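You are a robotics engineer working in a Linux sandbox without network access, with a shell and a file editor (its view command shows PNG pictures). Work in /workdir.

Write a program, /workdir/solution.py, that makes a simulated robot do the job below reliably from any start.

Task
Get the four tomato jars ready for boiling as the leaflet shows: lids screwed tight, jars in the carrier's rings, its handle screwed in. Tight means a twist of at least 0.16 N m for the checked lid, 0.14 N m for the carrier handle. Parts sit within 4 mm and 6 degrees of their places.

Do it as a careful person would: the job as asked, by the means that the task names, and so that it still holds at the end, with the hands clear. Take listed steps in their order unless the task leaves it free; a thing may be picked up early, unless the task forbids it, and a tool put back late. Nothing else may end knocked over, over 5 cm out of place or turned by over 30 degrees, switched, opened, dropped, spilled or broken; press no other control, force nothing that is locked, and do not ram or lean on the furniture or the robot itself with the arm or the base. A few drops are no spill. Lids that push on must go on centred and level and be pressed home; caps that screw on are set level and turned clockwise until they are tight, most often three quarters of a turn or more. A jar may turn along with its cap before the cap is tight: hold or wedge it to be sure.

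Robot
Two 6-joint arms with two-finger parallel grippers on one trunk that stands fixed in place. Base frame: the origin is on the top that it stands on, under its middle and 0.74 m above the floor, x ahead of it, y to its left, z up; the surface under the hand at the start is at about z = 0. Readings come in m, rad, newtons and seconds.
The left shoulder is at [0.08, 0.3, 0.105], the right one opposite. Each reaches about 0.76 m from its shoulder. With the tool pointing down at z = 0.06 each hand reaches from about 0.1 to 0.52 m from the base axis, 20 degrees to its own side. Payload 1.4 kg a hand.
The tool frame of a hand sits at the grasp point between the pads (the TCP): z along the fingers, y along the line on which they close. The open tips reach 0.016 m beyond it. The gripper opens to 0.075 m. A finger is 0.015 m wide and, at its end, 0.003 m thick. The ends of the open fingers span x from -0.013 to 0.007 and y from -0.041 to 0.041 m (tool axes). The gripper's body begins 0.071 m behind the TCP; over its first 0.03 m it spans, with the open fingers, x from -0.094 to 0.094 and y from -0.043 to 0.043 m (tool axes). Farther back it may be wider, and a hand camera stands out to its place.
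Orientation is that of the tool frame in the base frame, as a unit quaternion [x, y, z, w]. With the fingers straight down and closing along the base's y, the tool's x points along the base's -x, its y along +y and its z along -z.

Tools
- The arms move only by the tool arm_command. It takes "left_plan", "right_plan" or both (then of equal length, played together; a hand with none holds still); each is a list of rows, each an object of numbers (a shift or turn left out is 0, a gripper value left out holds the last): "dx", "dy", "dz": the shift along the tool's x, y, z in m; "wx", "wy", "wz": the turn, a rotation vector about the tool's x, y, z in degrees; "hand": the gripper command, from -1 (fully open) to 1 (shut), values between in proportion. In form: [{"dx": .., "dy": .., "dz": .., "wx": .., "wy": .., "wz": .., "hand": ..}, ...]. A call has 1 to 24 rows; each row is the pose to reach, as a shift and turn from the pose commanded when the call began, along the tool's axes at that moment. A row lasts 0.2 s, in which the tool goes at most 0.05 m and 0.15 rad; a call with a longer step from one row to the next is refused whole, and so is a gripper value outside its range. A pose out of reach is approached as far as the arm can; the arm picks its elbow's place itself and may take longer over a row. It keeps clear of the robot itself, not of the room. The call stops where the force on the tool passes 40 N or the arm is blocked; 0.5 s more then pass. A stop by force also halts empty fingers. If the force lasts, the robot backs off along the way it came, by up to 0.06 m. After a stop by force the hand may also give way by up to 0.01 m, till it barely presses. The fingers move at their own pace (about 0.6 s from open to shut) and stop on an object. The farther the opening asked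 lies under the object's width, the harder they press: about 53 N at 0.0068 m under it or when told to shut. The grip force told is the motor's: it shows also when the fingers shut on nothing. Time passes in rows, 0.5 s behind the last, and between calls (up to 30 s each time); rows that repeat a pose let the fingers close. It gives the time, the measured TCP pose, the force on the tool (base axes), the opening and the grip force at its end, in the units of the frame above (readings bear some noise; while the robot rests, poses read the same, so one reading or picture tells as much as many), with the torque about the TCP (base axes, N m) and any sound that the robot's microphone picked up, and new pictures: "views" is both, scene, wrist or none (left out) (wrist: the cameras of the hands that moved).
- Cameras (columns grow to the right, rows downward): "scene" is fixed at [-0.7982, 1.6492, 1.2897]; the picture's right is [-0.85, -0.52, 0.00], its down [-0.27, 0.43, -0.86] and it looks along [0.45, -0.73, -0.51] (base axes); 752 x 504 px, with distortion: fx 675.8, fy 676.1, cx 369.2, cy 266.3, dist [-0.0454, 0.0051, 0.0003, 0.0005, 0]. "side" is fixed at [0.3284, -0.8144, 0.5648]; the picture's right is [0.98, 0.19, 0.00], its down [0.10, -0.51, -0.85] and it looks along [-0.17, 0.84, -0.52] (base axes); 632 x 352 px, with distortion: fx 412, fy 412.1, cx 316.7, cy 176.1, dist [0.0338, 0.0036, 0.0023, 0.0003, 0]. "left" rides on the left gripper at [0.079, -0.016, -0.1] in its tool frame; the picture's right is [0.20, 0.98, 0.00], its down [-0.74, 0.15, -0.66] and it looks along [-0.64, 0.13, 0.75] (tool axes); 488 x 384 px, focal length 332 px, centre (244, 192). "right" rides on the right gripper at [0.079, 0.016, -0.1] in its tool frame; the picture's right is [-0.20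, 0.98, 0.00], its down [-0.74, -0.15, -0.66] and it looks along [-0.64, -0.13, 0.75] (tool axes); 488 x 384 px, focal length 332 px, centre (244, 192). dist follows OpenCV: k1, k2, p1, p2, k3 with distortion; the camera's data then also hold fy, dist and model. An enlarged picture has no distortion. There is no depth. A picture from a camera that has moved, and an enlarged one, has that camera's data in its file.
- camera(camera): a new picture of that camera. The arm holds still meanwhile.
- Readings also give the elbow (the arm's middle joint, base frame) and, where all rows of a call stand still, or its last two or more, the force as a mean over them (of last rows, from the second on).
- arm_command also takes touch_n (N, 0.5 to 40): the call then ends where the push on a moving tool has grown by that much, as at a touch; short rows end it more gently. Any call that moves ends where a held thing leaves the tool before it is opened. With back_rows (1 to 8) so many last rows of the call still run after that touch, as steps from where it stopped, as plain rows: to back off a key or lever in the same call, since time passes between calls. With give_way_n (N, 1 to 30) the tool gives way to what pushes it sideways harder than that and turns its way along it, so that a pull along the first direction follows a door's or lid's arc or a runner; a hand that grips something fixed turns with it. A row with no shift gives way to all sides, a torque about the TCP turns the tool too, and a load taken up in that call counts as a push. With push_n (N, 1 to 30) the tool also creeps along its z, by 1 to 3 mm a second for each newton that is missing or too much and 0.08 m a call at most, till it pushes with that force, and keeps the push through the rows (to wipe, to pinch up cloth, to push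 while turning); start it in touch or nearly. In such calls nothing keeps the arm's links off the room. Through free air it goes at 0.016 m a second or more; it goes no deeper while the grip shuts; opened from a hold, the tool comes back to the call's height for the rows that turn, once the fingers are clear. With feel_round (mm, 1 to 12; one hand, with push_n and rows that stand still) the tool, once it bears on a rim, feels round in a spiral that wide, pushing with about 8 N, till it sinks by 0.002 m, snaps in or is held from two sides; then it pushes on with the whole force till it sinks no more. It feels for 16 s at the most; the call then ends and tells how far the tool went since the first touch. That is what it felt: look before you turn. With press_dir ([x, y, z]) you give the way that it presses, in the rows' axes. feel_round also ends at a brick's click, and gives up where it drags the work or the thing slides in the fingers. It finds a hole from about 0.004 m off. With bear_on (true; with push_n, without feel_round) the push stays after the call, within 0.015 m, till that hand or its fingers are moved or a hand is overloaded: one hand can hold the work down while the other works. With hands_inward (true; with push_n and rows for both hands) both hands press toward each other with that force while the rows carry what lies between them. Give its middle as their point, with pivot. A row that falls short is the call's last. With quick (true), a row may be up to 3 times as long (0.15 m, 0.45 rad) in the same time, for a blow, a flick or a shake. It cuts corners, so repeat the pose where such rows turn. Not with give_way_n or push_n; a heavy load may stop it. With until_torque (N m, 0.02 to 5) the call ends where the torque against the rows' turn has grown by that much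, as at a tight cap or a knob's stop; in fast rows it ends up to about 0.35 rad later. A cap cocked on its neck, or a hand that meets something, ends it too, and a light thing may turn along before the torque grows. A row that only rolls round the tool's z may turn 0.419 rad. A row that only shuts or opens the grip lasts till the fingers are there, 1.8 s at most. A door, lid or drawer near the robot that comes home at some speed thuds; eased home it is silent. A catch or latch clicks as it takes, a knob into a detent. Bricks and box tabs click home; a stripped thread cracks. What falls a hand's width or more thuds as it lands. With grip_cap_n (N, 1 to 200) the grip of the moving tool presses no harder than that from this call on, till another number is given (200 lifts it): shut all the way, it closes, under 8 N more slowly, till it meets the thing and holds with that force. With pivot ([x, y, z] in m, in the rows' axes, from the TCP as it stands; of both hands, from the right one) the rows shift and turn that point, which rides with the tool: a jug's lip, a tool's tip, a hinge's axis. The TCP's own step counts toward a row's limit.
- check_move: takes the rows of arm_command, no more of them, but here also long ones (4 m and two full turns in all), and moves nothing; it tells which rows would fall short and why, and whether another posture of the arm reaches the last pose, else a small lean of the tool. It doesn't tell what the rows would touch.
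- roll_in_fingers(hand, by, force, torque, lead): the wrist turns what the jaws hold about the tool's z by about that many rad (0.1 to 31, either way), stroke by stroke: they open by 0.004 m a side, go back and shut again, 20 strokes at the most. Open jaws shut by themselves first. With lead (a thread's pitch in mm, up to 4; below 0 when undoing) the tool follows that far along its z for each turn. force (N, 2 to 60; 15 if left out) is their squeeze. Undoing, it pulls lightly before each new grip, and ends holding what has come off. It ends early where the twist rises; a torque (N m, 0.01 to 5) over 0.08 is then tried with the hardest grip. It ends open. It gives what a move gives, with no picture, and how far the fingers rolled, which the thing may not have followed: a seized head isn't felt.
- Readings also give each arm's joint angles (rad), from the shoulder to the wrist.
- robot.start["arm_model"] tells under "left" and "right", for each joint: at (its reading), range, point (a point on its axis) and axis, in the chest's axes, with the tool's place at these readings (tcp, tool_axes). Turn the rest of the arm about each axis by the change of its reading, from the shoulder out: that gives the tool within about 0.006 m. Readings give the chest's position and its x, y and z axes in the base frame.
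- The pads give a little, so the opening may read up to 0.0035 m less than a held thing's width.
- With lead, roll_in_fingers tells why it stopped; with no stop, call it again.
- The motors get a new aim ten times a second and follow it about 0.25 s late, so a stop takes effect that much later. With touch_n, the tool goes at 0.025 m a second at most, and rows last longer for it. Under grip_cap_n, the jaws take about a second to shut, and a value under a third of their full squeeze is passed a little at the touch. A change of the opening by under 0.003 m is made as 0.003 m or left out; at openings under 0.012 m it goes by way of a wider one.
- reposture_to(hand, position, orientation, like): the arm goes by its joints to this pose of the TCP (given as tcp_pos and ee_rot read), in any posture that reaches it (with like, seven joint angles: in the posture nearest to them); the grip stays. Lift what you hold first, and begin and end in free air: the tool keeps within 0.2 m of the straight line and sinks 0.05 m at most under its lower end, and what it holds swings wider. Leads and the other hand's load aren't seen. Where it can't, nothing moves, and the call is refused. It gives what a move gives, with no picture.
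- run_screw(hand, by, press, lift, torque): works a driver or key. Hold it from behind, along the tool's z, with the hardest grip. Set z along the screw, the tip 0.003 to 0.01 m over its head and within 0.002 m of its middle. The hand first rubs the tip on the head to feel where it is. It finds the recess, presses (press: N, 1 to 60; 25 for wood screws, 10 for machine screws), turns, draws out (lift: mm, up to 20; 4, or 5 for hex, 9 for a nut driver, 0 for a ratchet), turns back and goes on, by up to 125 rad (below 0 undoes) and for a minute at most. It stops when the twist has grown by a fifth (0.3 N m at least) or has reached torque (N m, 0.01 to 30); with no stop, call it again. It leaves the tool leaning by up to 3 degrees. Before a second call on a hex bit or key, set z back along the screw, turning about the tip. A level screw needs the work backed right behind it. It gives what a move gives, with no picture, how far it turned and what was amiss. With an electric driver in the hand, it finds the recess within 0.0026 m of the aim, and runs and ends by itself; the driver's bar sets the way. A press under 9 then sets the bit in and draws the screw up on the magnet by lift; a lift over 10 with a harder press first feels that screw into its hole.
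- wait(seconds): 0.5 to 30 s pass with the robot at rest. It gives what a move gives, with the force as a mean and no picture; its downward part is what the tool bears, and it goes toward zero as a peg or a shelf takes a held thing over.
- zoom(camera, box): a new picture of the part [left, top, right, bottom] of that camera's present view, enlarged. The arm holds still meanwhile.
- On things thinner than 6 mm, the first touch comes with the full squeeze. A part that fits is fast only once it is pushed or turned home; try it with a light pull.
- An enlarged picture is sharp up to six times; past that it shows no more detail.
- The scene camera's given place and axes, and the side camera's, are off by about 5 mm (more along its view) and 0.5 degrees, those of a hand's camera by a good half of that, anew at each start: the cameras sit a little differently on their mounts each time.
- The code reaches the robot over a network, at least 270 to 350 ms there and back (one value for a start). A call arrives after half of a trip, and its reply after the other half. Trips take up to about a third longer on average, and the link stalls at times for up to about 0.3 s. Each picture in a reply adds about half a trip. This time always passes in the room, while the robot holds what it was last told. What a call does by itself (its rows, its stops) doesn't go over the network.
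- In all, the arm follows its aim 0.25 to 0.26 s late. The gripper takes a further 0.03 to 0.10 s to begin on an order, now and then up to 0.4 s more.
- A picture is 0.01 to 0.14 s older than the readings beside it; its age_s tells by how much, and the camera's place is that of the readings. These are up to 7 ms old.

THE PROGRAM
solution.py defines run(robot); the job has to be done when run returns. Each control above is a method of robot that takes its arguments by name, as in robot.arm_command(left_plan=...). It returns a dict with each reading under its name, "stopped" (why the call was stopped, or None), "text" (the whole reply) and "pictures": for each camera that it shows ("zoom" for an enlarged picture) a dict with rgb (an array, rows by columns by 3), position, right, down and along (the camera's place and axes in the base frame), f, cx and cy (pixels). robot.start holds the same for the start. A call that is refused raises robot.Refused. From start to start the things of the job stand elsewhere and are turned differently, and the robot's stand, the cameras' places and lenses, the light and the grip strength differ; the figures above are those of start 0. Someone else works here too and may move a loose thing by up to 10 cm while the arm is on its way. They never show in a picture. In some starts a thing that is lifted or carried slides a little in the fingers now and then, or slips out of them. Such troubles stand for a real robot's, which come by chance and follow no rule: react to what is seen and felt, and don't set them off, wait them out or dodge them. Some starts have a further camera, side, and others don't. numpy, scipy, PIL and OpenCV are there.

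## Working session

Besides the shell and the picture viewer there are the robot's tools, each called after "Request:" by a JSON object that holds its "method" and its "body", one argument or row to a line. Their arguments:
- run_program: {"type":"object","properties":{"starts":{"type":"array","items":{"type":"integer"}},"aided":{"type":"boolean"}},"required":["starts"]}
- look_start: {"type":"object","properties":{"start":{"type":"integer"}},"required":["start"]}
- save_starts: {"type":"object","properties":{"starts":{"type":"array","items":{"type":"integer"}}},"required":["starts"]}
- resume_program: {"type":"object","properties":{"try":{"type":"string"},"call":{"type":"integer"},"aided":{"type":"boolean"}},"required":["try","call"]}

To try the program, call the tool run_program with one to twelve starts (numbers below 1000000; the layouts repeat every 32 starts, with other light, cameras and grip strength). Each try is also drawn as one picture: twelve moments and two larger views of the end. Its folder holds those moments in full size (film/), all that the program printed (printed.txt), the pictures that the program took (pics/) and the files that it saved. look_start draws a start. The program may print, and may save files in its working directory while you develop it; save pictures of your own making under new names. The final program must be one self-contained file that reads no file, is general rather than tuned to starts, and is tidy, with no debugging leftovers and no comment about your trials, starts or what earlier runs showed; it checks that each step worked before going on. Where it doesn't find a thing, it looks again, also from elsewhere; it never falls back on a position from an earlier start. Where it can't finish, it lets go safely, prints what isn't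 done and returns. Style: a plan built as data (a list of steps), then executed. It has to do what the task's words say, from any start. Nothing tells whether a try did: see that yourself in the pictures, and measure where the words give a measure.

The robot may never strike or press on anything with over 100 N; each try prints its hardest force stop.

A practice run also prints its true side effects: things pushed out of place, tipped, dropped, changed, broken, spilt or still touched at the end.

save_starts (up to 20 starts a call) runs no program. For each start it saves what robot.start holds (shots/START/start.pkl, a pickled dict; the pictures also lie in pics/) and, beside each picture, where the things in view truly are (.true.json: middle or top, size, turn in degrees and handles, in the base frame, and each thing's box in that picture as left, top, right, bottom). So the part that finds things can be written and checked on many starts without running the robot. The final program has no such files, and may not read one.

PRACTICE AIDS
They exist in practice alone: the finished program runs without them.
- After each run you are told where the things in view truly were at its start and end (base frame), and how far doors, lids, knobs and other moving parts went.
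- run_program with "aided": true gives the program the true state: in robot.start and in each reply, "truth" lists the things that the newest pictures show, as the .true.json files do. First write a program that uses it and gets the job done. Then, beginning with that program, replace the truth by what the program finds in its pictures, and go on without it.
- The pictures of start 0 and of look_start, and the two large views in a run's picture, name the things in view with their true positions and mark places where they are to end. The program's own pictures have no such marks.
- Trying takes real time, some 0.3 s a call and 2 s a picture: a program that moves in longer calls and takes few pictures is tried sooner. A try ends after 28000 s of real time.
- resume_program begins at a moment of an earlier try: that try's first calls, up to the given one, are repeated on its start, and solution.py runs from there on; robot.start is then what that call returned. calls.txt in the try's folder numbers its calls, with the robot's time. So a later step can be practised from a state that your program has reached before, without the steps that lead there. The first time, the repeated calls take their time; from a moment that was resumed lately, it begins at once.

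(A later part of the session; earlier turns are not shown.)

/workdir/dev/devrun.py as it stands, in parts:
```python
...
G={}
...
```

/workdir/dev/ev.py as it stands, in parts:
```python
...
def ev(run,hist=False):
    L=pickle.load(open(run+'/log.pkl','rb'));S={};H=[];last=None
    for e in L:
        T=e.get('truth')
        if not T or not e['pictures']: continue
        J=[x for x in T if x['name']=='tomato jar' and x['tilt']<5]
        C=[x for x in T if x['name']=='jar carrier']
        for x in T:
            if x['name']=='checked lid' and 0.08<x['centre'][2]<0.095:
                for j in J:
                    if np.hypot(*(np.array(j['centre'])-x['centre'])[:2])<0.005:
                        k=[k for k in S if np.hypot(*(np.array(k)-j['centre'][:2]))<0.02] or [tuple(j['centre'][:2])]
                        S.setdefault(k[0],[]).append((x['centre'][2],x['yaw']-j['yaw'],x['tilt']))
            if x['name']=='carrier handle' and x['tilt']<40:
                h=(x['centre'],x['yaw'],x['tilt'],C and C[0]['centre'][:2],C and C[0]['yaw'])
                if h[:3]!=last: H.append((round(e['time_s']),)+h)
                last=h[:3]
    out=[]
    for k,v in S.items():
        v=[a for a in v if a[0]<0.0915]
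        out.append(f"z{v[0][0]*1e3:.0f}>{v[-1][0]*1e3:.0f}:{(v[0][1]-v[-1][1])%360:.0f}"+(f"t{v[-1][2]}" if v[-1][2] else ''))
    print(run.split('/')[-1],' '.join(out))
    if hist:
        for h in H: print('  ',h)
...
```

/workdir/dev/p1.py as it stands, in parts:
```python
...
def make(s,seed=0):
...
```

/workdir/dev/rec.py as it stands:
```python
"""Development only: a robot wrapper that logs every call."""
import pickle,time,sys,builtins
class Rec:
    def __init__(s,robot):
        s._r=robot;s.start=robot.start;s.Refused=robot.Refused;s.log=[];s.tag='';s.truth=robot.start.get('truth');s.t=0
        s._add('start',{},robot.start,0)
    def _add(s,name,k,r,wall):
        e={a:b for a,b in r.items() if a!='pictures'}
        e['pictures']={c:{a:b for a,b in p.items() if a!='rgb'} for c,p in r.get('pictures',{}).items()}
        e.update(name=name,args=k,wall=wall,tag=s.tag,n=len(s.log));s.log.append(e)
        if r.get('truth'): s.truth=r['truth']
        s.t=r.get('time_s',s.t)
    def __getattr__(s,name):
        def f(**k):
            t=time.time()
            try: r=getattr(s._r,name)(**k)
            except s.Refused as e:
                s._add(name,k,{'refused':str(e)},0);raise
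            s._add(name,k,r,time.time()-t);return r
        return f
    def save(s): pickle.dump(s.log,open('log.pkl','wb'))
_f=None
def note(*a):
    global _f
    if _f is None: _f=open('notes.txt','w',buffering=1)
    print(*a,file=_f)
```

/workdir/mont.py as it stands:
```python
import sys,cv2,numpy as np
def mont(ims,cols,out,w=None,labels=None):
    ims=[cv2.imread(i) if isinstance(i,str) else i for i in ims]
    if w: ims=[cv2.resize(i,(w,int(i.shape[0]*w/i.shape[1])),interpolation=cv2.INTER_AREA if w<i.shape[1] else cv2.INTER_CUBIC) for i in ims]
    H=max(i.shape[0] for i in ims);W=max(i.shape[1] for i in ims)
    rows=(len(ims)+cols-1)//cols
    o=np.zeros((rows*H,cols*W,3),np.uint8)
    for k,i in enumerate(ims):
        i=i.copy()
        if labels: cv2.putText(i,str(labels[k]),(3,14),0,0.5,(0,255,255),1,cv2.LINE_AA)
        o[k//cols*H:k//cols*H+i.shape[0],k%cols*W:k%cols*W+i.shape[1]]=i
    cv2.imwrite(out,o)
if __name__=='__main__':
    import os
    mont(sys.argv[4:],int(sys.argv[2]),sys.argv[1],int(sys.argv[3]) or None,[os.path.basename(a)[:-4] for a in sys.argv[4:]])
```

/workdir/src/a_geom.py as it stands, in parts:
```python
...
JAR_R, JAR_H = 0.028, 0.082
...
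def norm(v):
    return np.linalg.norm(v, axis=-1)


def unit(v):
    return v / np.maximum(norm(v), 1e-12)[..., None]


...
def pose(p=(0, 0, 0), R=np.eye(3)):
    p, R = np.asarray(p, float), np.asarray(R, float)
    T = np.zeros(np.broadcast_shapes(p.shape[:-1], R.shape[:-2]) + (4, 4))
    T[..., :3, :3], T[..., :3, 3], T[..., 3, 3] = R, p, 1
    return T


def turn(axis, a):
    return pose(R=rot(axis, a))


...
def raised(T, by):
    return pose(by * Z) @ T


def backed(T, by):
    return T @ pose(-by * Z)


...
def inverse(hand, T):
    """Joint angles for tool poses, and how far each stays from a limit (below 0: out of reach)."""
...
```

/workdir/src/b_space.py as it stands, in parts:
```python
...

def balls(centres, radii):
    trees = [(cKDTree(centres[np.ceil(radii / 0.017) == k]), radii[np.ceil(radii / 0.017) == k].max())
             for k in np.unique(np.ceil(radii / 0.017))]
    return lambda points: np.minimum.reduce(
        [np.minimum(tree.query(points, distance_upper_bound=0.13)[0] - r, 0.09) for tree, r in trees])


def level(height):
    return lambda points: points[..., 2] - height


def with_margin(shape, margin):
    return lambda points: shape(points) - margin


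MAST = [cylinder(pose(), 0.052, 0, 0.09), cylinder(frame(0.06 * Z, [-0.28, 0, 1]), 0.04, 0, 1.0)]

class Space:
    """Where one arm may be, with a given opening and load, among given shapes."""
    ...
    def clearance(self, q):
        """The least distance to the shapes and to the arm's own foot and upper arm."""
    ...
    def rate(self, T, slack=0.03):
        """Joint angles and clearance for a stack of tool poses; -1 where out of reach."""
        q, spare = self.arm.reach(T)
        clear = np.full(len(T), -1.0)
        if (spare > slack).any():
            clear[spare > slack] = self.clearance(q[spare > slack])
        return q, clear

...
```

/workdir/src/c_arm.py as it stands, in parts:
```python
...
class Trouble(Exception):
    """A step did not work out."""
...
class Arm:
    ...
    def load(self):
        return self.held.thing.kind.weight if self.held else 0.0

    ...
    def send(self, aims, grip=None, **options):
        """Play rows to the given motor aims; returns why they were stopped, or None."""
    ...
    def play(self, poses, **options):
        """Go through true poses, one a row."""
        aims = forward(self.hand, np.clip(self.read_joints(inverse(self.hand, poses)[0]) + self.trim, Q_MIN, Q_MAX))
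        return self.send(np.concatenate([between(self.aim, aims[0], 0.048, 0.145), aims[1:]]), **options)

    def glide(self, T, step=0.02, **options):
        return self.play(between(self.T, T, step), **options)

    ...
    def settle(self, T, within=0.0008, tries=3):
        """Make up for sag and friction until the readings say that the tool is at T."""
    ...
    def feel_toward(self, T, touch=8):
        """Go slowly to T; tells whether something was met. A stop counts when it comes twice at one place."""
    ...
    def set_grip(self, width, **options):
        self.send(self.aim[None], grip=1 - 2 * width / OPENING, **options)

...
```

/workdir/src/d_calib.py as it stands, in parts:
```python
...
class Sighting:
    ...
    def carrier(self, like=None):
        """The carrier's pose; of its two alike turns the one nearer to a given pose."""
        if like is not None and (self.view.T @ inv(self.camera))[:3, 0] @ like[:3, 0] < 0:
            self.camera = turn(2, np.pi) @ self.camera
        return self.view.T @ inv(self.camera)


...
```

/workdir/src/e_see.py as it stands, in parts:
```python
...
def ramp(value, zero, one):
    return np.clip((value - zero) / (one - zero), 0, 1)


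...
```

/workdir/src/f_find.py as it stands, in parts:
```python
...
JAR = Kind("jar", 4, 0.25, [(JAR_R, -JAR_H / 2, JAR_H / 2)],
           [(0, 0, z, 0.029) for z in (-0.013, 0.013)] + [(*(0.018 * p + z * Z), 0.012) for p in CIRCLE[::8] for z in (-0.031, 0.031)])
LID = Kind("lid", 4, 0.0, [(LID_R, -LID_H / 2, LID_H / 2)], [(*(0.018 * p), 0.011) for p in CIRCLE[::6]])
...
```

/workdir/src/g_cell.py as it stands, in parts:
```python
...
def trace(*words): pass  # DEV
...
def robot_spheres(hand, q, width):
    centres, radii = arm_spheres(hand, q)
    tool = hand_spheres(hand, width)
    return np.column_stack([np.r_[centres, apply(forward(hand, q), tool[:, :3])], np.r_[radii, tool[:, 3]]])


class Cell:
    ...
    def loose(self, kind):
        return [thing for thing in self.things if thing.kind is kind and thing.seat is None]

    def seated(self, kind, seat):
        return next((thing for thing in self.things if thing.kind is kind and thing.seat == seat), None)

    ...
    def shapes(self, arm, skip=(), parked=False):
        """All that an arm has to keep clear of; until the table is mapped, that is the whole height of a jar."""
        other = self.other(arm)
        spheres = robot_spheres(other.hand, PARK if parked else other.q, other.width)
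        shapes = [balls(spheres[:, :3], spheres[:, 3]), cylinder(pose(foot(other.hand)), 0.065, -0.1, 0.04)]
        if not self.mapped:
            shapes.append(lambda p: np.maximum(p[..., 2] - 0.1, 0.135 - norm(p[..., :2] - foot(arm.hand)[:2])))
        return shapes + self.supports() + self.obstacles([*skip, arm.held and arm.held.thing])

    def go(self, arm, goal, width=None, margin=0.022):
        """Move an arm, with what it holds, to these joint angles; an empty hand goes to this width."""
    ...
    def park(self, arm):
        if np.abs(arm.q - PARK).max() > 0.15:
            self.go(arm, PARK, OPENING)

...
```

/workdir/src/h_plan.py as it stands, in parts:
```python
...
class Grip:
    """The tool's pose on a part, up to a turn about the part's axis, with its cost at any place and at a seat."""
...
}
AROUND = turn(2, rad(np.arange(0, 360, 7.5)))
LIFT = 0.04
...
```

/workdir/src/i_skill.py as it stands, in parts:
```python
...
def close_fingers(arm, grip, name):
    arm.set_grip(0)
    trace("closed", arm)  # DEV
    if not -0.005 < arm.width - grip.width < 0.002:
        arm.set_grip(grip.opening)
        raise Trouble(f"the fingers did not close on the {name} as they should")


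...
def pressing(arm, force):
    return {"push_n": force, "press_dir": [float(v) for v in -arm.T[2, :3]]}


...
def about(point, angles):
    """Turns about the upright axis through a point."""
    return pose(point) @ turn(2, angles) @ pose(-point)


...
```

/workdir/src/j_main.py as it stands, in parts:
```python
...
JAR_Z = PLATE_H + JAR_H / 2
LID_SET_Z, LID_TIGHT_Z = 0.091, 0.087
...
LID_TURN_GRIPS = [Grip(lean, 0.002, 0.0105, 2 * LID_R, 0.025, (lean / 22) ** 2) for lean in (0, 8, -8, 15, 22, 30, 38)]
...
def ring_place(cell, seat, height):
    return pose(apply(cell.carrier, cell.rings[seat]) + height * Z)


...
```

```bash
cd /workdir/dev; sed -i "s/H.append((round(e\['time_s'\]),)+h)/H.append((e['n'],)+h)/" ev.py; python3 ev.py 015 h; python3 - <<'E'
import pickle
L=pickle.load(open('/workdir/runs/015_start8/log.pkl','rb'))
print([ (e['n'],e['name'],bool(e.get('truth'))) for e in L[520:536]])
E
```

```text
015_start14 z91>87:255 z91>87:265 z91>87:260
015_start15 z91>87:273 z91>87:259 z91>87:263 z91>87:259
   (479, [0.286, 0.069, 0.172], -155.0, 1, [0.285, 0.069], 98.0)
   (596, [0.284, 0.068, 0.176], -123.0, 2, [0.284, 0.069], 98.0)
   (617, [0.305, 0.064, 0.083], -117.0, 38, [0.284, 0.069], 98.0)
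015_start22 z91>87:259 z91>87:260 z91>87:257 z91>87:274
   (583, [0.262, 0.028, 0.169], -155.0, 1, [0.262, 0.027], 14.0)
   (671, [0.262, 0.028, 0.173], -138.0, 1, [0.262, 0.027], 14.0)
   (743, [0.268, 0.029, 0.081], -23.0, 0, [0.268, 0.029], 21.0)
   (847, [0.267, 0.028, 0.079], 83.0, 0, [0.267, 0.028], 21.0)
015_start8 z91>87:258 z91>87:278 z91>87:278 z91>87:263
   (508, [0.329, 0.133, 0.177], -37.0, 1, [0.327, 0.133], -87.0)
   (580, [0.327, 0.134, 0.081], 62.0, 0, [0.327, 0.134], -87.0)
   (683, [0.327, 0.134, 0.079], 161.0, 0, [0.327, 0.134], -87.0)
[(520, 'arm_command', True), (521, 'arm_command', True), (522, 'arm_command', True), (523, 'arm_command', True), (524, 'arm_command', True), (525, 'arm_command', True), (526, 'arm_command', True), (527, 'arm_command', True), (528, 'arm_command', True), (529, 'arm_command', True), (530, 'arm_command', True), (531, 'arm_command', True), (532, 'arm_command', True), (533, 'arm_command', True), (534, 'arm_command', True), (535, 'arm_command', True)]
```

View /workdir/runs/015_start8/film.png

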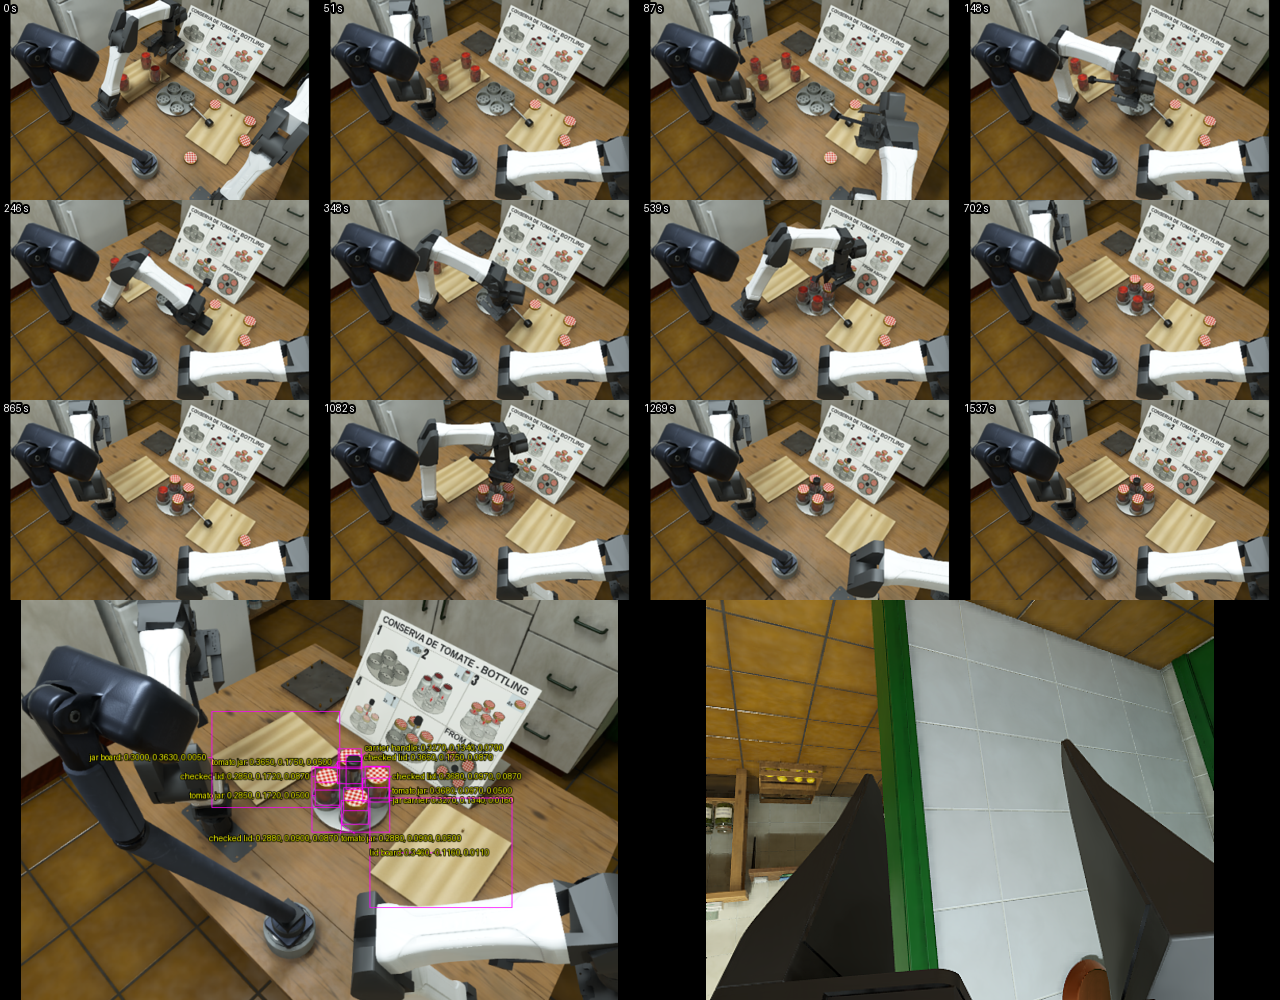

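```bash
cd /workdir/dev; python3 - <<'E'
import pickle,numpy as np
L=pickle.load(open('/workdir/runs/015_start8/log.pkl','rb'))
for e in L[520:545:3]:
    print(e['n'],[(x['name'][-6:],x['centre'][2],x['yaw']) for x in e['truth'] if 'handle' in x['name']],len(e['truth']))
L=pickle.load(open('/workdir/runs/015_start22/log.pkl','rb'))
import re
for l in open('/workdir/runs/015_start22/notes.txt'):
    if 'STEP screw' in l: print(l.strip())
E
grep -n "wind\|0\.009" *.py | head; ls ../runs
```

```text
520 [('handle', 0.084, -36.0)] 12
523 [('handle', 0.084, -36.0)] 14
526 [('handle', 0.084, -36.0)] 14
529 [('handle', 0.084, -159.0)] 14
532 [('handle', 0.084, -159.0)] 14
535 [('handle', 0.083, 78.0)] 14
538 [('handle', 0.083, 78.0)] 14
541 [('handle', 0.083, -44.0)] 14
544 [('handle', 0.083, -45.0)] 14
596.3 c312 v101 STEP screw lid 1 tight
724.0 c376 v107 STEP screw lid 2 tight
946.9 c472 v115 STEP screw lid 3 tight
1071.5 c533 v121 STEP screw lid 4 tight
1391.1 c679 v152 STEP screw the handle tight
1629.9 c788 v174 STEP screw the handle tight
t38.py:5:for M in [HANDLE_SIDE,[(0.0152,0.045,0.068,black),(0.0033,-0.048,0.040,plain),(0.0098,-0.069,-0.053,plain)],[(0.0152,0.043,0.068,black),(0.0033,-0.048,0.040,plain),(0.0098,-0.069,-0.052,plain)],[(0.015,0.043,0.0685,black),(0.003,-0.048,0.038,plain),(0.009,-0.069,-0.053,plain)]]:
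003_start8
004_start22
004_start24
005_start25
006_start25
007_start2
007_start29
007_start3
007_start7
008_start15
008_start22
009_start15
010_start15
011_start15
012_start15
013_start0
013_start16
013_start20
013_start24
013_start27
013_start29
013_start6
013_start8
014_start14
014_start15
014_start22
014_start8
015_start14
015_start15
015_start22
015_start8
```

```bash
cd /workdir/dev; cat > ev2.py <<'E'
"""per stroke: true turn of lid on jar, jar's turn, torque reading"""
import pickle,sys,glob,numpy as np
for run in sorted(glob.glob(f'/workdir/runs/{sys.argv[1]}*')):
    L=pickle.load(open(run+'/log.pkl','rb'));print(run[-11:],end='');cur=None
    def st(e,p):
        T=e['truth'];l=min((x for x in T if x['name']=='checked lid'),key=lambda x:np.linalg.norm(x['centre']-p));j=min((x for x in T if x['name']=='tomato jar'),key=lambda x:np.linalg.norm(np.array(x['centre'])[:2]-p[:2]))
        return l,j
    for a,e in zip(L,L[1:]):
        if 'until_torque' in e['args']:
            h='left' if 'left_plan' in e['args'] else 'right';p=np.array(e[h+'_tcp_pos'])
            if p[2]>0.12: continue
            (l0,j0),(l,j)=st(a,p),st(e,p)
            if cur is None or np.linalg.norm(np.array(j['centre'])-cur)>0.02: cur=np.array(j['centre']);r0=l0['yaw']-j0['yaw'];print('\n  ',h[0],end=' ')
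            s=e['stopped'] or ''
            print(f"{(r0-l['yaw']+j['yaw'])%360:.0f}/j{(j0['yaw']-j['yaw']+20)%360-20:.0f}{'T' if 'torque' in s else 'F' if s else ''}({a[h+'_torque'][2]:.2f},{e[h+'_torque'][2]:.2f})",end=' ')
    print()
E
python3 ev2.py 015
```

```text
015_start14
   r 120/j2(-0.01,0.06) 242/j0(0.03,0.11) 255/j7T(0.05,-0.06) 255/j17T(-0.01,-0.08) 255/j30(0.02,0.22) 
   r 118/j5(-0.01,0.09) 241/j0(-0.05,0.02) 254/j5T(-0.04,-0.02) 256/j7F(-0.03,0.00) 260/j33F(-0.06,-0.05) 260/j35T(-0.02,-0.05) 265/j32F(0.05,0.00) 265/j11T(-0.01,-0.03) 265/j6T(0.01,-0.05) 265/j15T(-0.05,-0.04) 
   l 120/j3(0.04,0.09) 243/j0(0.02,0.11) 255/j3T(0.04,-0.05) 256/j9T(-0.03,-0.05) 260/j26(0.06,0.28) 
015_start15
   l 120/j4(-0.02,0.09) 243/j0(-0.02,0.05) 270/j1T(0.03,-0.08) 272/j11T(0.05,-0.11) 275/j21(-0.01,0.23) 
   l 117/j6(0.00,0.05) 241/j0(0.01,0.07) 258/j72T(0.04,-0.06) 259/j17T(-0.03,-0.03) 259/j29(0.02,0.26) 
   l 119/j4(-0.03,0.10) 241/j1(-0.03,0.08) 255/j-1T(-0.09,-0.06) 259/j-2T(-0.04,-0.09) 263/j23T(0.02,-0.03) 
   l 113/j9(-0.07,0.08) 234/j2(-0.02,0.11) 258/j34T(-0.04,-0.06) 259/j17T(-0.05,-0.07) 259/j29(0.00,0.26) 
015_start22
   l 122/j1(0.01,0.07) 246/j0(0.08,0.08) 256/j0T(0.08,-0.06) 256/j10T(0.02,-0.10) 259/j28(0.07,0.29) 
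   l 123/j0(0.01,0.05) 243/j1(0.04,0.06) 255/j3T(-0.02,-0.09) 258/j117(0.02,0.15) 258/j124(0.09,0.20) 259/j23T(-0.02,-0.04) 260/j18T(0.04,-0.03) 261/j29(0.08,0.30) 
   l 115/j8(-0.05,0.05) 240/j0(0.03,0.12) 250/j1T(0.00,-0.04) 256/j-1T(0.05,-0.02) 257/j3T(-0.03,-0.06) 
   r 118/j5(-0.01,0.07) 236/j0(0.00,0.07) 271/j8T(-0.01,-0.14) 272/j11T(-0.02,-0.09) 275/j28(0.00,0.22) 
/015_start8
   l 116/j7(-0.03,0.09) 241/j1(0.00,0.10) 257/j36T(0.03,-0.05) 259/j16F(0.00,-0.01) 258/j15T(-0.02,-0.02) 258/j7T(-0.03,-0.10) 258/j30(0.03,0.26) 
   l 114/j8(-0.05,0.09) 236/j0(0.01,0.11) 270/j0T(-0.03,-0.06) 273/j3T(-0.02,0.00) 277/j9T(-0.05,-0.04) 
   l 115/j8(-0.04,0.11) 233/j2(0.01,0.08) 270/j2T(0.03,0.03) 277/j80T(0.04,-0.08) 278/j17T(0.05,-0.10) 278/j26(0.02,0.22) 
   l 117/j5(-0.04,0.09) 241/j0(0.00,0.14) 256/j-1T(0.03,-0.06) 256/j3T(-0.01,-0.08) 263/j23(0.04,0.26) 
```

```bash
cd /workdir/dev; cat p1.py; cat data.py
```

```text
"""offline: plan all moves for the 32 layouts"""
import sys,json,pickle,time;sys.path[:0]=['/workdir/src']
from j_main import *
np.set_printoptions(precision=2,suppress=True,linewidth=190)
class R: pass
def make(s,seed=0):
    r=R();r.start=pickle.load(open(f'/workdir/shots/{s}/start.pkl','rb'));c=Cell(r);rng=np.random.default_rng(s+100*seed)
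    th=json.load(open(f'/workdir/shots/{s}/pics/000_scene.true.json'))['things'];n=lambda k:[t for t in th if t['name']==k]
    flat=lambda t,d=0:pose([*t['centre'][:2],0],rot(2,rad(t['yaw']+d)))
    c.carrier=flat(n('jar carrier')[0]);lf=n('preserves leaflet');c.leaflet=pose([lf[0]['centre'][0]-.094,lf[0]['centre'][1],0]) if lf else pose([.5,.127,0])
    c.boards=[flat(t,90) for t in n('jar board')+n('lid board')];c.trivets=[pose([t['centre'][0]-.09,t['centre'][1],0]) for t in n('trivet base')];c.mapped=True
    for k,name in ((LID,'checked lid'),(JAR,'tomato jar'),(HANDLE,'carrier handle')):
        for t in sorted(n(name),key=lambda t:t['tilt']):
            best=None
            for i in range(30):
                T=pose(t['centre'])@turn(2,rad(t['yaw']-90) if k is JAR and seed==0 else rng.uniform(0,6.28))@turn(1,rad(t['tilt']));P=apply(T,k.spheres[:,:3]);d=min((sh(P)-k.spheres[:,3]).min() for sh in c.obstacles()+c.supports()+[cylinder(pose(foot(h)),.04,-.2,0) for h in SIDE])
                if best is None or d>best[0]: best=d,T
                if d>-.002: break
            c.things.append(Thing(k,best[1]))
    for a in c.arms: a.read=forward(a.hand,a.read_joints(PARK))
    c.rings=RINGS[np.argsort(-norm(apply(c.carrier,RINGS)-foot('left')))];return c
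def move(c,t,goal,rise,log):
    for i in range(5):
        cost,arm,g,pl=first_move(c,t,goal[None],rise)
        if np.isinf(cost): log.append('NOPLAN%s'%t.at);return
        log[-1]+=f"{arm.hand[0]}{np.degrees(np.arctan2(g.T[0,2],-g.T[2,2])):.0f}{'' if pl is None else '^' if pl[2,2]>.8 else '_'}"+(f'({cost:.1f})' if pl is None and cost>1.6 else '')
        A=best_hold(c,arm,t,t.T[None],g)[1];q=lambda T:inverse(arm.hand,T)[0]
        if Space(arm,c.shapes(arm)+[level(.012)]).route(PARK,q(backed(A,g.back)),.022) is None: log[-1]+='!r0'
        arm.held=Held(t,g);P=goal if pl is None else pl;r=rise if pl is None else LIFT;B=best_hold(c,arm,t,P[None],g,r)[1];arm.width=g.width
        if Space(arm,c.shapes(arm)+[level(.012)],g.width,g.carrying(t.kind)).route(q(room_above(c,arm,A,LIFT)),q(room_above(c,arm,B,r)),.022) is None: log[-1]+='!r1'
        arm.held=None;arm.width=OPENING;t.T=P
        if pl is None: return
def strokes(c,t,G):
    try: a,g,T,l=best_stroke(c,t,G);return f"/{a.hand[0]}{np.degrees(np.arctan2(g.T[0,2],-g.T[2,2])):.0f}:{np.degrees(l):.0f}"
    except Trouble: return '/NONE'
if __name__=='__main__':
  for s in eval(sys.argv[1]):
    c=make(s,int(sys.argv[2]));log=[];t0=time.time()
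    for kind,z in ((JAR,JAR_Z),(LID,LID_SET_Z)):
        for k in range(4):
            g=ring_place(c,k,z);t=choose(c,kind,g);log.append('');move(c,t,g,LIFT,log);t.T=g;t.seat=k
            if kind is LID: t.T=ring_place(c,k,LID_TIGHT_Z);log[-1]+=strokes(c,t,LID_TURN_GRIPS)
        log.append('|')
    t=c.loose(HANDLE)[0];g=pose(c.carrier[:3,3]+HANDLE_SET_Z*Z);log.append('');move(c,t,g,.095,log);t.T=g;t.seat=STUD;log[-1]+=strokes(c,t,KNOB_TURN_GRIPS)
    print(s,' '.join(log),'%.0fs'%(time.time()-t0),flush=True)
import sys,pickle,time,glob;sys.path[:0]=['/workdir','/workdir/src','/workdir/dev']
from d_calib import *
from mont import mont
np.set_printoptions(precision=2,suppress=True,linewidth=190)
def loadviews(run):
    D=pickle.load(open(f'/workdir/runs/{run}/views.pkl','rb'));arms={}
    for h in SIDE:
        a=Arm.__new__(Arm);a.hand=h;a.errors=ERROR_MEAN.copy();a.load=0.;a.given_mount=D['mount'][h];arms[h]=a
    V=[]
    for i,d in enumerate(D['views']):
        v=View.__new__(View);v.__dict__.update(d);v.arm=arms[d['hand']];v.load=d.get('load',0.);v.i=i;v.refresh();V.append(v)
    log=pickle.load(open(f'/workdir/runs/{run}/log.pkl','rb'))
    return arms,V,D['truth'],log
def named(tr,n): return [t for t in tr if n in t['name']]
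def loadcal(run):
    """views with the arms' calibrated errors"""
    arms,V,tr,log=loadviews(run);D=pickle.load(open(f'/workdir/runs/{run}/views.pkl','rb'))
    for h,a in arms.items(): a.errors=D['errors'][h]
    for v in V: v.refresh()
    return arms,V,tr
RUNS=[f'013_start{s}' for s in (0,6,8,16,20,24,27,29)]
```

```bash
cd /workdir/src; python3 - <<'E'
def sub(f,a,b,n=1):
    s=open(f).read();assert s.count(a)>=1,(f,a);open(f,'w').write(s.replace(a,b) if n==0 else s.replace(a,b,n))
s=open('b_space.py').read()
a=s.index('def balls(');b=s.index('def level(')
s=s[:a]+'''def balls(spheres):
    """Distance to spheres (rows of x, y, z, radius), up to 0.09 m."""
    sizes = np.ceil(spheres[:, 3] / 0.017)
    trees = [(cKDTree(spheres[sizes == size, :3]), np.r_[spheres[sizes == size, 3], 0]) for size in np.unique(sizes)]

    def distance(points):
        nearest = [(tree.query(points, distance_upper_bound=0.13), radii) for tree, radii in trees]
        return np.minimum(np.minimum.reduce([gap - radii[k] for (gap, k), radii in nearest]), 0.09)
    return distance


'''+s[b:]
s=s.replace('''def with_margin(shape, margin):
    return lambda points: shape(points) - margin


''','')
open('b_space.py','w').write(s)
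sub('g_cell.py','balls(spheres[:, :3], spheres[:, 3])','balls(spheres)')
s=open('h_plan.py').read()
s+='''

class Round:
    """The poses of one arm in one grip all round an upright part, clockwise, with their clearance."""
    STEP = np.pi / 32

    def __init__(self, cell, thing, arm, grip):
        self.arm, self.grip = arm, grip
        self.T = pose(thing.at) @ turn(2, -self.STEP * np.arange(64)) @ grip.T
        stack = [other for other in cell.things if other.seat == thing.seat]
        space = Space(arm, cell.shapes(arm, stack, parked=True), grip.opening)
        self.q, clear = zip(space.rate(raised(self.T, -0.003), 0.04), space.rate(backed(self.T, grip.back), 0.02))
        self.clear = np.minimum(*clear)

    def best_stroke(self, other=None):
        """The cost, first tool pose and length (rad) of its handiest stroke, clear of the other arm's shape."""
        clear, live = self.clear.copy(), self.clear > 0.004
        if other is not None and live.any():
            space = Space(self.arm, [other], self.grip.opening)
            clear[live] = np.minimum(clear[live], np.minimum(*(space.clearance(q[live]) for q in self.q)) - 0.003)
        ahead = clear[(np.arange(64)[:, None] + np.arange(23)) % 64]
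        usable = np.cumprod(ahead > 0.004, 1)
        steps = usable.sum(1) - 1
        cramped = (usable * ramp(ahead, 0.012, 0.004)).sum(1) / np.maximum(steps + 1, 1)
        cost = np.where(steps > 4, 22 / np.maximum(steps, 1), np.inf) + self.grip.cost + cramped
        return cost.min(), self.T[cost.argmin()], steps[cost.argmin()] * self.STEP


def plan_turning(cell, thing, grips, steadied=None):
    """The arm, grip, first pose and stroke with which to turn a part, and the arm, grip and pose to hold a jar still.

    The second is None without a jar, or where the other arm has no room."""
    rounds = [Round(cell, thing, arm, grip) for arm in cell.arms for grip in grips]
    helps = [(np.inf, None)]
    if steadied is not None:
        for around in (Round(cell, steadied, arm, grip) for arm in cell.arms for grip in STEADYING_GRIPS):
            helps += [(around.grip.cost + ramp(around.clear[k], 0.012, 0.003), (around.arm, around.grip, around.T[k]))
                      for k in np.nonzero(around.clear > 0.003)[0]]
    best = np.inf, None
    for cost, help_ in sorted(helps, key=lambda pair: pair[0]):
        if best[0] < min(cost + 1.5, 99):
            break
        other = help_ and balls(robot_spheres(help_[0].hand, inverse(help_[0].hand, help_[2])[0], help_[1].opening))
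        for around in rounds:
            if not help_ or around.arm is not help_[0] and cost + around.grip.cost + 1 < best[0]:
                more, first, length = around.best_stroke(other)
                if min(cost, 99) + more < best[0]:
                    best = min(cost, 99) + more, ((around.arm, around.grip, first, length), help_)
    if best[1] is None:
        raise Trouble(f"no arm has room to turn the {thing.kind.name}")
    trace("turning", round(best[0], 2), len(helps))  # DEV
    return best[1]
'''
s=s.replace('''AROUND = turn''','''STEADYING_GRIPS = [Grip(lean, height, depth, 2 * JAR_R, 0.04, (60 - abs(lean)) / 50 + 20 * depth, play=0.011)
                   for lean in (45, 52, 60, 68, -45, -52, -60) for height, depth in ((0.011, 0.002), (0.005, 0.008))]
AROUND = turn''',1)
open('h_plan.py','w').write(s)
E
cd ../dev; cat > p3.py <<'E'
from p1 import *
import h_plan
def lean(g): return f"{np.degrees(np.arctan2(g.T[0,2],-g.T[2,2])):.0f}"
info=[]
h_plan.trace=lambda *w:info.append(w)
for s in eval(sys.argv[1]):
    c=make(s,0);t0=time.time();out=[]
    for k,j in enumerate(c.loose(JAR)): j.T=ring_place(c,k,JAR_Z);j.seat=k
    for k,l in enumerate(sorted(c.loose(LID),key=lambda t:norm(t.at-c.carrier[:3,3]))):
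        l.T=ring_place(c,k,LID_TIGHT_Z);l.seat=k
        (a,g,T,ln),h=plan_turning(c,l,LID_TURN_GRIPS,c.seated(JAR,k))
        out.append(f"{a.hand[0]}{lean(g)}:{np.degrees(ln):.0f}/"+(f"{lean(h[1])}({info[-1][1]:.1f})" if h else f"NONE{info[-1][2]-1}"))
    print(s,*out,'%.0fs'%(time.time()-t0),flush=True)
E
(python3 p3.py "range(0,32,2)" > /tmp/a & python3 p3.py "range(1,32,2)" > /tmp/b; wait); sort -n /tmp/a /tmp/b
```

```text
0 r8:124/NONE94 l8:112/NONE87 l8:124/NONE233 r8:124/NONE231 13s
1 l0:124/NONE99 l0:124/NONE73 l0:124/NONE250 l0:124/NONE175 10s
2 r8:124/NONE83 l8:124/NONE104 l8:124/NONE244 r8:124/NONE228 14s
3 l0:124/NONE76 l0:124/NONE98 l0:124/NONE261 l0:124/NONE208 11s
4 l0:124/NONE116 l0:124/NONE67 l0:124/NONE257 l0:124/NONE162 12s
5 l8:124/NONE48 l0:124/NONE211 l0:124/NONE124 l0:124/NONE235 10s
6 l8:124/NONE109 l0:124/NONE220 l0:124/NONE123 r8:124/NONE228 16s
7 r0:124/NONE91 r0:124/NONE186 r0:124/NONE73 r0:124/NONE241 10s
8 l0:124/NONE63 l0:124/NONE91 l0:124/NONE242 l0:124/NONE198 10s
9 l8:124/NONE95 l0:124/NONE91 l0:124/NONE249 l0:124/NONE211 14s
10 r15:124/NONE71 r8:124/NONE212 l8:124/NONE104 l0:124/NONE249 12s
11 l8:124/NONE91 l0:124/NONE95 l0:124/NONE243 l0:124/NONE201 11s
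12 l8:124/NONE81 l0:124/NONE90 l0:124/NONE241 l0:124/NONE198 10s
13 l8:124/NONE117 l8:124/NONE60 l0:124/NONE274 l0:124/NONE178 12s
14 r8:124/NONE103 l8:124/NONE106 l8:124/NONE245 r8:124/NONE228 15s
15 l0:124/NONE101 l0:124/NONE195 l0:124/NONE128 l0:124/NONE215 15s
16 l8:124/NONE79 l8:124/NONE58 l0:124/NONE212 l0:124/NONE181 8s
17 r0:124/NONE117 r0:124/NONE215 r0:124/NONE105 r0:124/NONE222 15s
18 l0:124/NONE99 l0:124/NONE216 l0:124/NONE115 l0:124/NONE162 11s
19 r0:124/NONE87 r0:124/NONE98 r0:124/NONE109 r0:124/NONE141 10s
20 r0:124/NONE94 r0:124/NONE128 r0:124/NONE143 r0:124/NONE96 10s
21 l8:124/NONE91 l0:124/NONE101 l0:124/NONE252 l0:124/NONE214 14s
22 l8:124/NONE111 l0:124/NONE180 l0:124/NONE135 l0:124/NONE125 13s
23 r8:124/NONE94 l8:124/NONE96 l8:124/NONE243 r8:124/NONE225 14s
24 l0:124/NONE115 l0:124/NONE107 l0:124/NONE125 l0:124/NONE70 8s
25 l0:124/NONE141 l0:124/NONE44 l0:124/NONE197 l0:124/NONE125 10s
26 l0:124/NONE92 l0:124/NONE115 l0:124/NONE128 l0:124/NONE171 12s
27 l0:124/NONE111 l0:124/NONE106 l0:124/NONE107 l0:124/NONE117 9s
28 l0:124/NONE122 l0:124/NONE59 l0:124/NONE239 l0:124/NONE127 10s
29 l0:124/NONE116 l0:124/NONE90 l0:124/NONE126 l0:124/NONE139 10s
30 r8:124/NONE83 l8:124/NONE101 l8:124/NONE244 l0:124/NONE226 14s
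31 r15:124/NONE55 l8:124/NONE89 l8:124/NONE210 l0:124/NONE231 11s
```

```bash
cd /workdir/dev; cat > p4.py <<'E'
from p1 import *
from scipy.spatial.distance import cdist
def lean(g): return f"{np.degrees(np.arctan2(g.T[0,2],-g.T[2,2])):.0f}"
HG=[Grip(l,h,d,2*JAR_R,0.04,0,play=0.011) for l in (45,52,60,68,76,84,-45,-52,-60,-68,-76) for h,d in ((0.018,0.008),(0.011,0.002),(0.005,0.008))]
TG=[Grip(l,0.002,0.0105,2*LID_R,0.025,0) for l in (0,15,22,30,38,45,-15,-22,-30,-38)]
for s in eval(sys.argv[1]):
    c=make(s,0)
    for k,j in enumerate(c.loose(JAR)): j.T=ring_place(c,k,JAR_Z);j.seat=k
    for k,l in enumerate(sorted(c.loose(LID),key=lambda t:norm(t.at-c.carrier[:3,3]))):
        l.T=ring_place(c,k,LID_TIGHT_Z);l.seat=k;jar=c.seated(JAR,k);res=[]
        def sp(r,m): return [(r,i,robot_spheres(r.arm.hand,r.q[0][i],r.grip.opening)) for i in np.nonzero(r.clear>m)[0][::3]]
        H=sum((sp(Round(c,jar,a,g),.003) for a in c.arms for g in HG),[]);T=sum((sp(Round(c,l,a,g),.004) for a in c.arms for g in TG),[])
        for h,i,A in H:
            for t,j,B in T:
                if t.arm is not h.arm:
                    D=cdist(A[:,:3],B[:,:3])-A[:,3:]-B[:,3];m=np.unravel_index(D.argmin(),D.shape);res.append((D.min(),h.arm.hand[0],lean(h.grip),h.grip.height,lean(t.grip),int(m[0]),int(m[1]),int(i),int(j)))
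        res.sort(reverse=True);print(s,k,jar.at,sorted({int(lean(h.grip)) for h,_,_ in H}),[(round(r[0]*1e3),)+r[1:] for r in res[:2]])
E
python3 p4.py "[0,8,19,22]"
```

```text
0 0 [ 0.4  -0.05  0.05] [-60, -52, -45, 45, 52, 60] [(8, 'r', '-52', 0.005, '45', 41, 35, 16, 15), (4, 'r', '-52', 0.005, '45', 44, 38, 16, 6)]
0 1 [0.4  0.03 0.05] [-68, -60, -52, -45, 45, 52, 60, 68] [(13, 'l', '-60', 0.005, '38', 16, 13, 49, 49), (13, 'l', '-60', 0.005, '45', 16, 13, 49, 49)]
0 2 [ 0.32 -0.05  0.05] [-68, -60, -52, -45, 45, 52, 60, 68] [(11, 'r', '-68', 0.018, '15', 73, 63, 34, 15), (10, 'l', '-68', 0.018, '15', 73, 63, 30, 48)]
0 3 [0.32 0.03 0.05] [-68, -60, -52, -45, 45, 52, 60, 68] [(13, 'r', '-68', 0.018, '0', 73, 68, 36, 51), (11, 'l', '-60', 0.005, '45', 19, 13, 51, 52)]
8 0 [0.37 0.1  0.05] [-52, -45, 45, 52, 60] [(3, 'r', '-52', 0.011, '45', 19, 13, 11, 12), (2, 'r', '-52', 0.011, '45', 48, 41, 11, 0)]
8 1 [0.37 0.18 0.05] [-60, -52, -45, 45, 52, 60] [(11, 'l', '-52', 0.005, '45', 73, 56, 51, 51), (11, 'l', '-52', 0.005, '45', 73, 56, 45, 45)]
8 2 [0.29 0.09 0.05] [-68, -60, -52, -45, 45, 52, 60, 68] [(11, 'r', '-68', 0.018, '0', 73, 66, 32, 15), (10, 'r', '-68', 0.018, '15', 73, 63, 32, 15)]
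8 3 [0.28 0.17 0.05] [-68, -60, -52, -45, 45, 52, 60, 68] [(9, 'l', '-68', 0.018, '22', 73, 63, 29, 49), (9, 'l', '-68', 0.018, '30', 73, 32, 29, 49)]
19 0 [ 0.28 -0.14  0.05] [-45, 45, 52, 60, 68] [(-1, 'r', '-45', 0.018, '45', 44, 41, 17, 9), (-1, 'r', '-45', 0.018, '45', 44, 41, 14, 6)]
19 1 [ 0.3  -0.07  0.05] [-68, -60, -52, -45, 45, 52, 60] [(12, 'l', '-68', 0.018, '0', 22, 40, 53, 36), (12, 'l', '-60', 0.005, '38', 19, 14, 52, 53)]
19 2 [ 0.2  -0.11  0.05] [-68, -60, -52, -45, 45, 52, 60, 68] [(10, 'r', '-68', 0.018, '15', 73, 63, 29, 12), (10, 'r', '-68', 0.018, '15', 22, 37, 29, 9)]
19 3 [ 0.23 -0.04  0.05] [-60, -52, -45, 45, 52, 60, 68] [(8, 'l', '-52', 0.005, '45', 19, 13, 53, 54), (6, 'r', '-52', 0.005, '0', 73, 68, 36, 57)]
22 0 [ 0.31 -0.    0.05] [-68, -60, -52, -45, 45, 52, 60] [(12, 'r', '-68', 0.018, '0', 44, 18, 10, 27), (12, 'r', '-68', 0.018, '0', 44, 18, 13, 30)]
22 1 [ 0.23 -0.02  0.05] [-60, -52, -45, 45, 52, 60, 68] [(12, 'r', '-60', 0.005, '38', 41, 36, 13, 12), (11, 'r', '-60', 0.005, '45', 41, 35, 13, 12)]
22 2 [0.29 0.08 0.05] [-60, -52, -45, 45, 52, 60] [(11, 'l', '-52', 0.005, '45', 73, 56, 48, 48), (6, 'l', '-52', 0.011, '45', 41, 35, 48, 48)]
22 3 [0.21 0.06 0.05] [-60, -52, -45, 45, 52, 60, 68] [(6, 'r', '-60', 0.011, '0', 44, 15, 34, 56), (5, 'r', '-52', 0.005, '0', 44, 15, 34, 56)]
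```

```bash
cd /workdir/dev; sed -i 's/^info=\[\]/info=[]\nh_plan.STEADYING_GRIPS=[Grip(l,h+0.026\/np.tan(rad(abs(l)))*-1,0.014+0.026\/np.sin(rad(abs(l))),0.02,0.03,(60-abs(l))\/50,play=0) for l in (45,55,65,-45,-55,-65) for h in (-0.004,0.01)]/' p3.py; (python3 p3.py "range(0,32,4)" > /tmp/a & python3 p3.py "[7,10,17,19,25,31]" > /tmp/b; wait); sort -n /tmp/a /tmp/b
cat > x1.py <<'E'
from devrun import *
def truth(r,p):
    T=r.truth;l=min((x for x in T if x['name']=='checked lid'),key=lambda x:norm(x['centre']-p));j=min((x for x in T if x['name']=='tomato jar'),key=lambda x:norm(np.array(x['centre'])[:2]-p[:2]));c=[x for x in T if x['name']=='jar carrier'][0]
    return l,j,c
@runner
def run(cell):
    r=G['robot']
    for seat in range(4):
        lid=cell.seated(LID,seat);(arm,grip,first,length),_=plan_turning(cell,lid,LID_TURN_GRIPS)
        cell.park(cell.other(arm));cell.go(arm,inverse(arm.hand,backed(first,grip.back))[0],grip.opening);r.camera(camera='scene')
        arm.settle(backed(first,grip.back),0.002);arm.feel_toward(first,9);arm.settle(first,0.001);close_fingers(arm,grip,'lid')
        l0,j0,c0=truth(r,lid.at)
        def show(tag):
            l,j,c=truth(r,lid.at);print(tag,f"rel{(l0['yaw']-j0['yaw']-l['yaw']+j['yaw']+90)%360-90:.0f} jar{(j0['yaw']-j['yaw']+90)%360-90:.0f} t{j['tilt']} lid{(np.array(l['centre'])-l0['centre'])*1e3} car{(np.array(c['centre'])-c0['centre'])[:2]*1e3}{c['yaw']-c0['yaw']:.0f} F{arm.force} M{arm.torque[2]:.2f}",(arm.reply['stopped'] or '')[25:60],arm.reply.get('sound') or '')
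        push=[30,30,20,12][seat]
        out=unit((lid.at-cell.carrier[:3,3])*[1,1,0]);d=[out,np.cross(Z,out),-out,out][seat];print('seat',seat,arm.hand,push,d,first[:3,1]@d)
        arm.send(np.array([arm.aim]*7),**pressing(arm,push));start=arm.T;show('pressed');a=0
        for shift in (0,0.003,0.006,0.009,0.012):
            P=lambda a:pose(shift*d)@about(lid.at,-a)@start
            A=np.r_[a,a,a+0.1,a+0.2,a+0.3,a+0.3,a+0.3,a+0.3];a+=0.3
            s=arm.play(pose((arm.T-start)[2,3]*Z)@P(A),**pressing(arm,push));show(f'{shift*1e3:.0f}')
            if s or arm.torque[2]>0.5: break
        arm.play((about(lid.at,-a+0.1)@start)[None]);arm.set_grip(grip.opening);arm.glide(backed(arm.T,0.03));show('end')
E
cd ..; cat > solution.py <<'E'
import sys
sys.path[:0]=['/workdir/src','/workdir/dev']
from x1 import run
E
```

```text
0 l30:51/-55(4.7) r22:62/-65(4.1) r-8:56/-55(3.6) l0:45/-55(3.9) 13s
4 l30:51/-55(5.3) r30:51/-55(4.7) l-8:51/-55(3.9) l-8:51/-55(3.8) 10s
7 l38:62/-55(5.4) l30:51/-55(4.6) r38:34/-45(8.0) r-8:56/-55(3.8) 9s
8 l38:34/-45(7.8) r38:68/-55(5.2) l-8:51/-55(4.0) r30:51/-55(4.6) 9s
10 l30:51/-55(4.7) r0:45/-55(4.0) r30:51/-55(4.7) l-8:56/-55(3.6) 11s
12 l30:51/-55(4.9) r38:56/-55(5.6) l-8:56/-55(3.8) r30:51/-55(4.6) 9s
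16 l30:51/-55(5.0) r38:34/-55(7.4) l-8:56/-55(3.7) r30:45/-55(4.9) 8s
17 l30:51/-55(4.7) r0:45/-55(4.0) r30:51/-55(4.7) r-8:56/-55(3.8) 10s
19 l30:51/-55(4.7) l30:112/-65(3.9) l30:51/-55(4.6) r-8:51/-55(3.9) 8s
20 r30:112/-65(3.7) l30:51/-55(4.6) r-8:39/-55(4.4) l22:51/-65(4.0) 9s
24 l30:51/-55(5.0) r30:51/-55(4.7) l30:112/-65(3.9) r30:51/-55(4.6) 8s
25 l30:51/-55(5.4) l30:112/-65(3.8) r22:62/-65(3.8) r30:51/-55(4.7) 9s
28 l30:51/-55(4.7) r30:51/-55(4.7) l0:45/-55(4.0) r30:51/-55(4.6) 8s
31 l38:34/-45(8.5) r30:51/-55(4.7) r0:45/-55(3.9) l-8:56/-55(3.7) 10s
```

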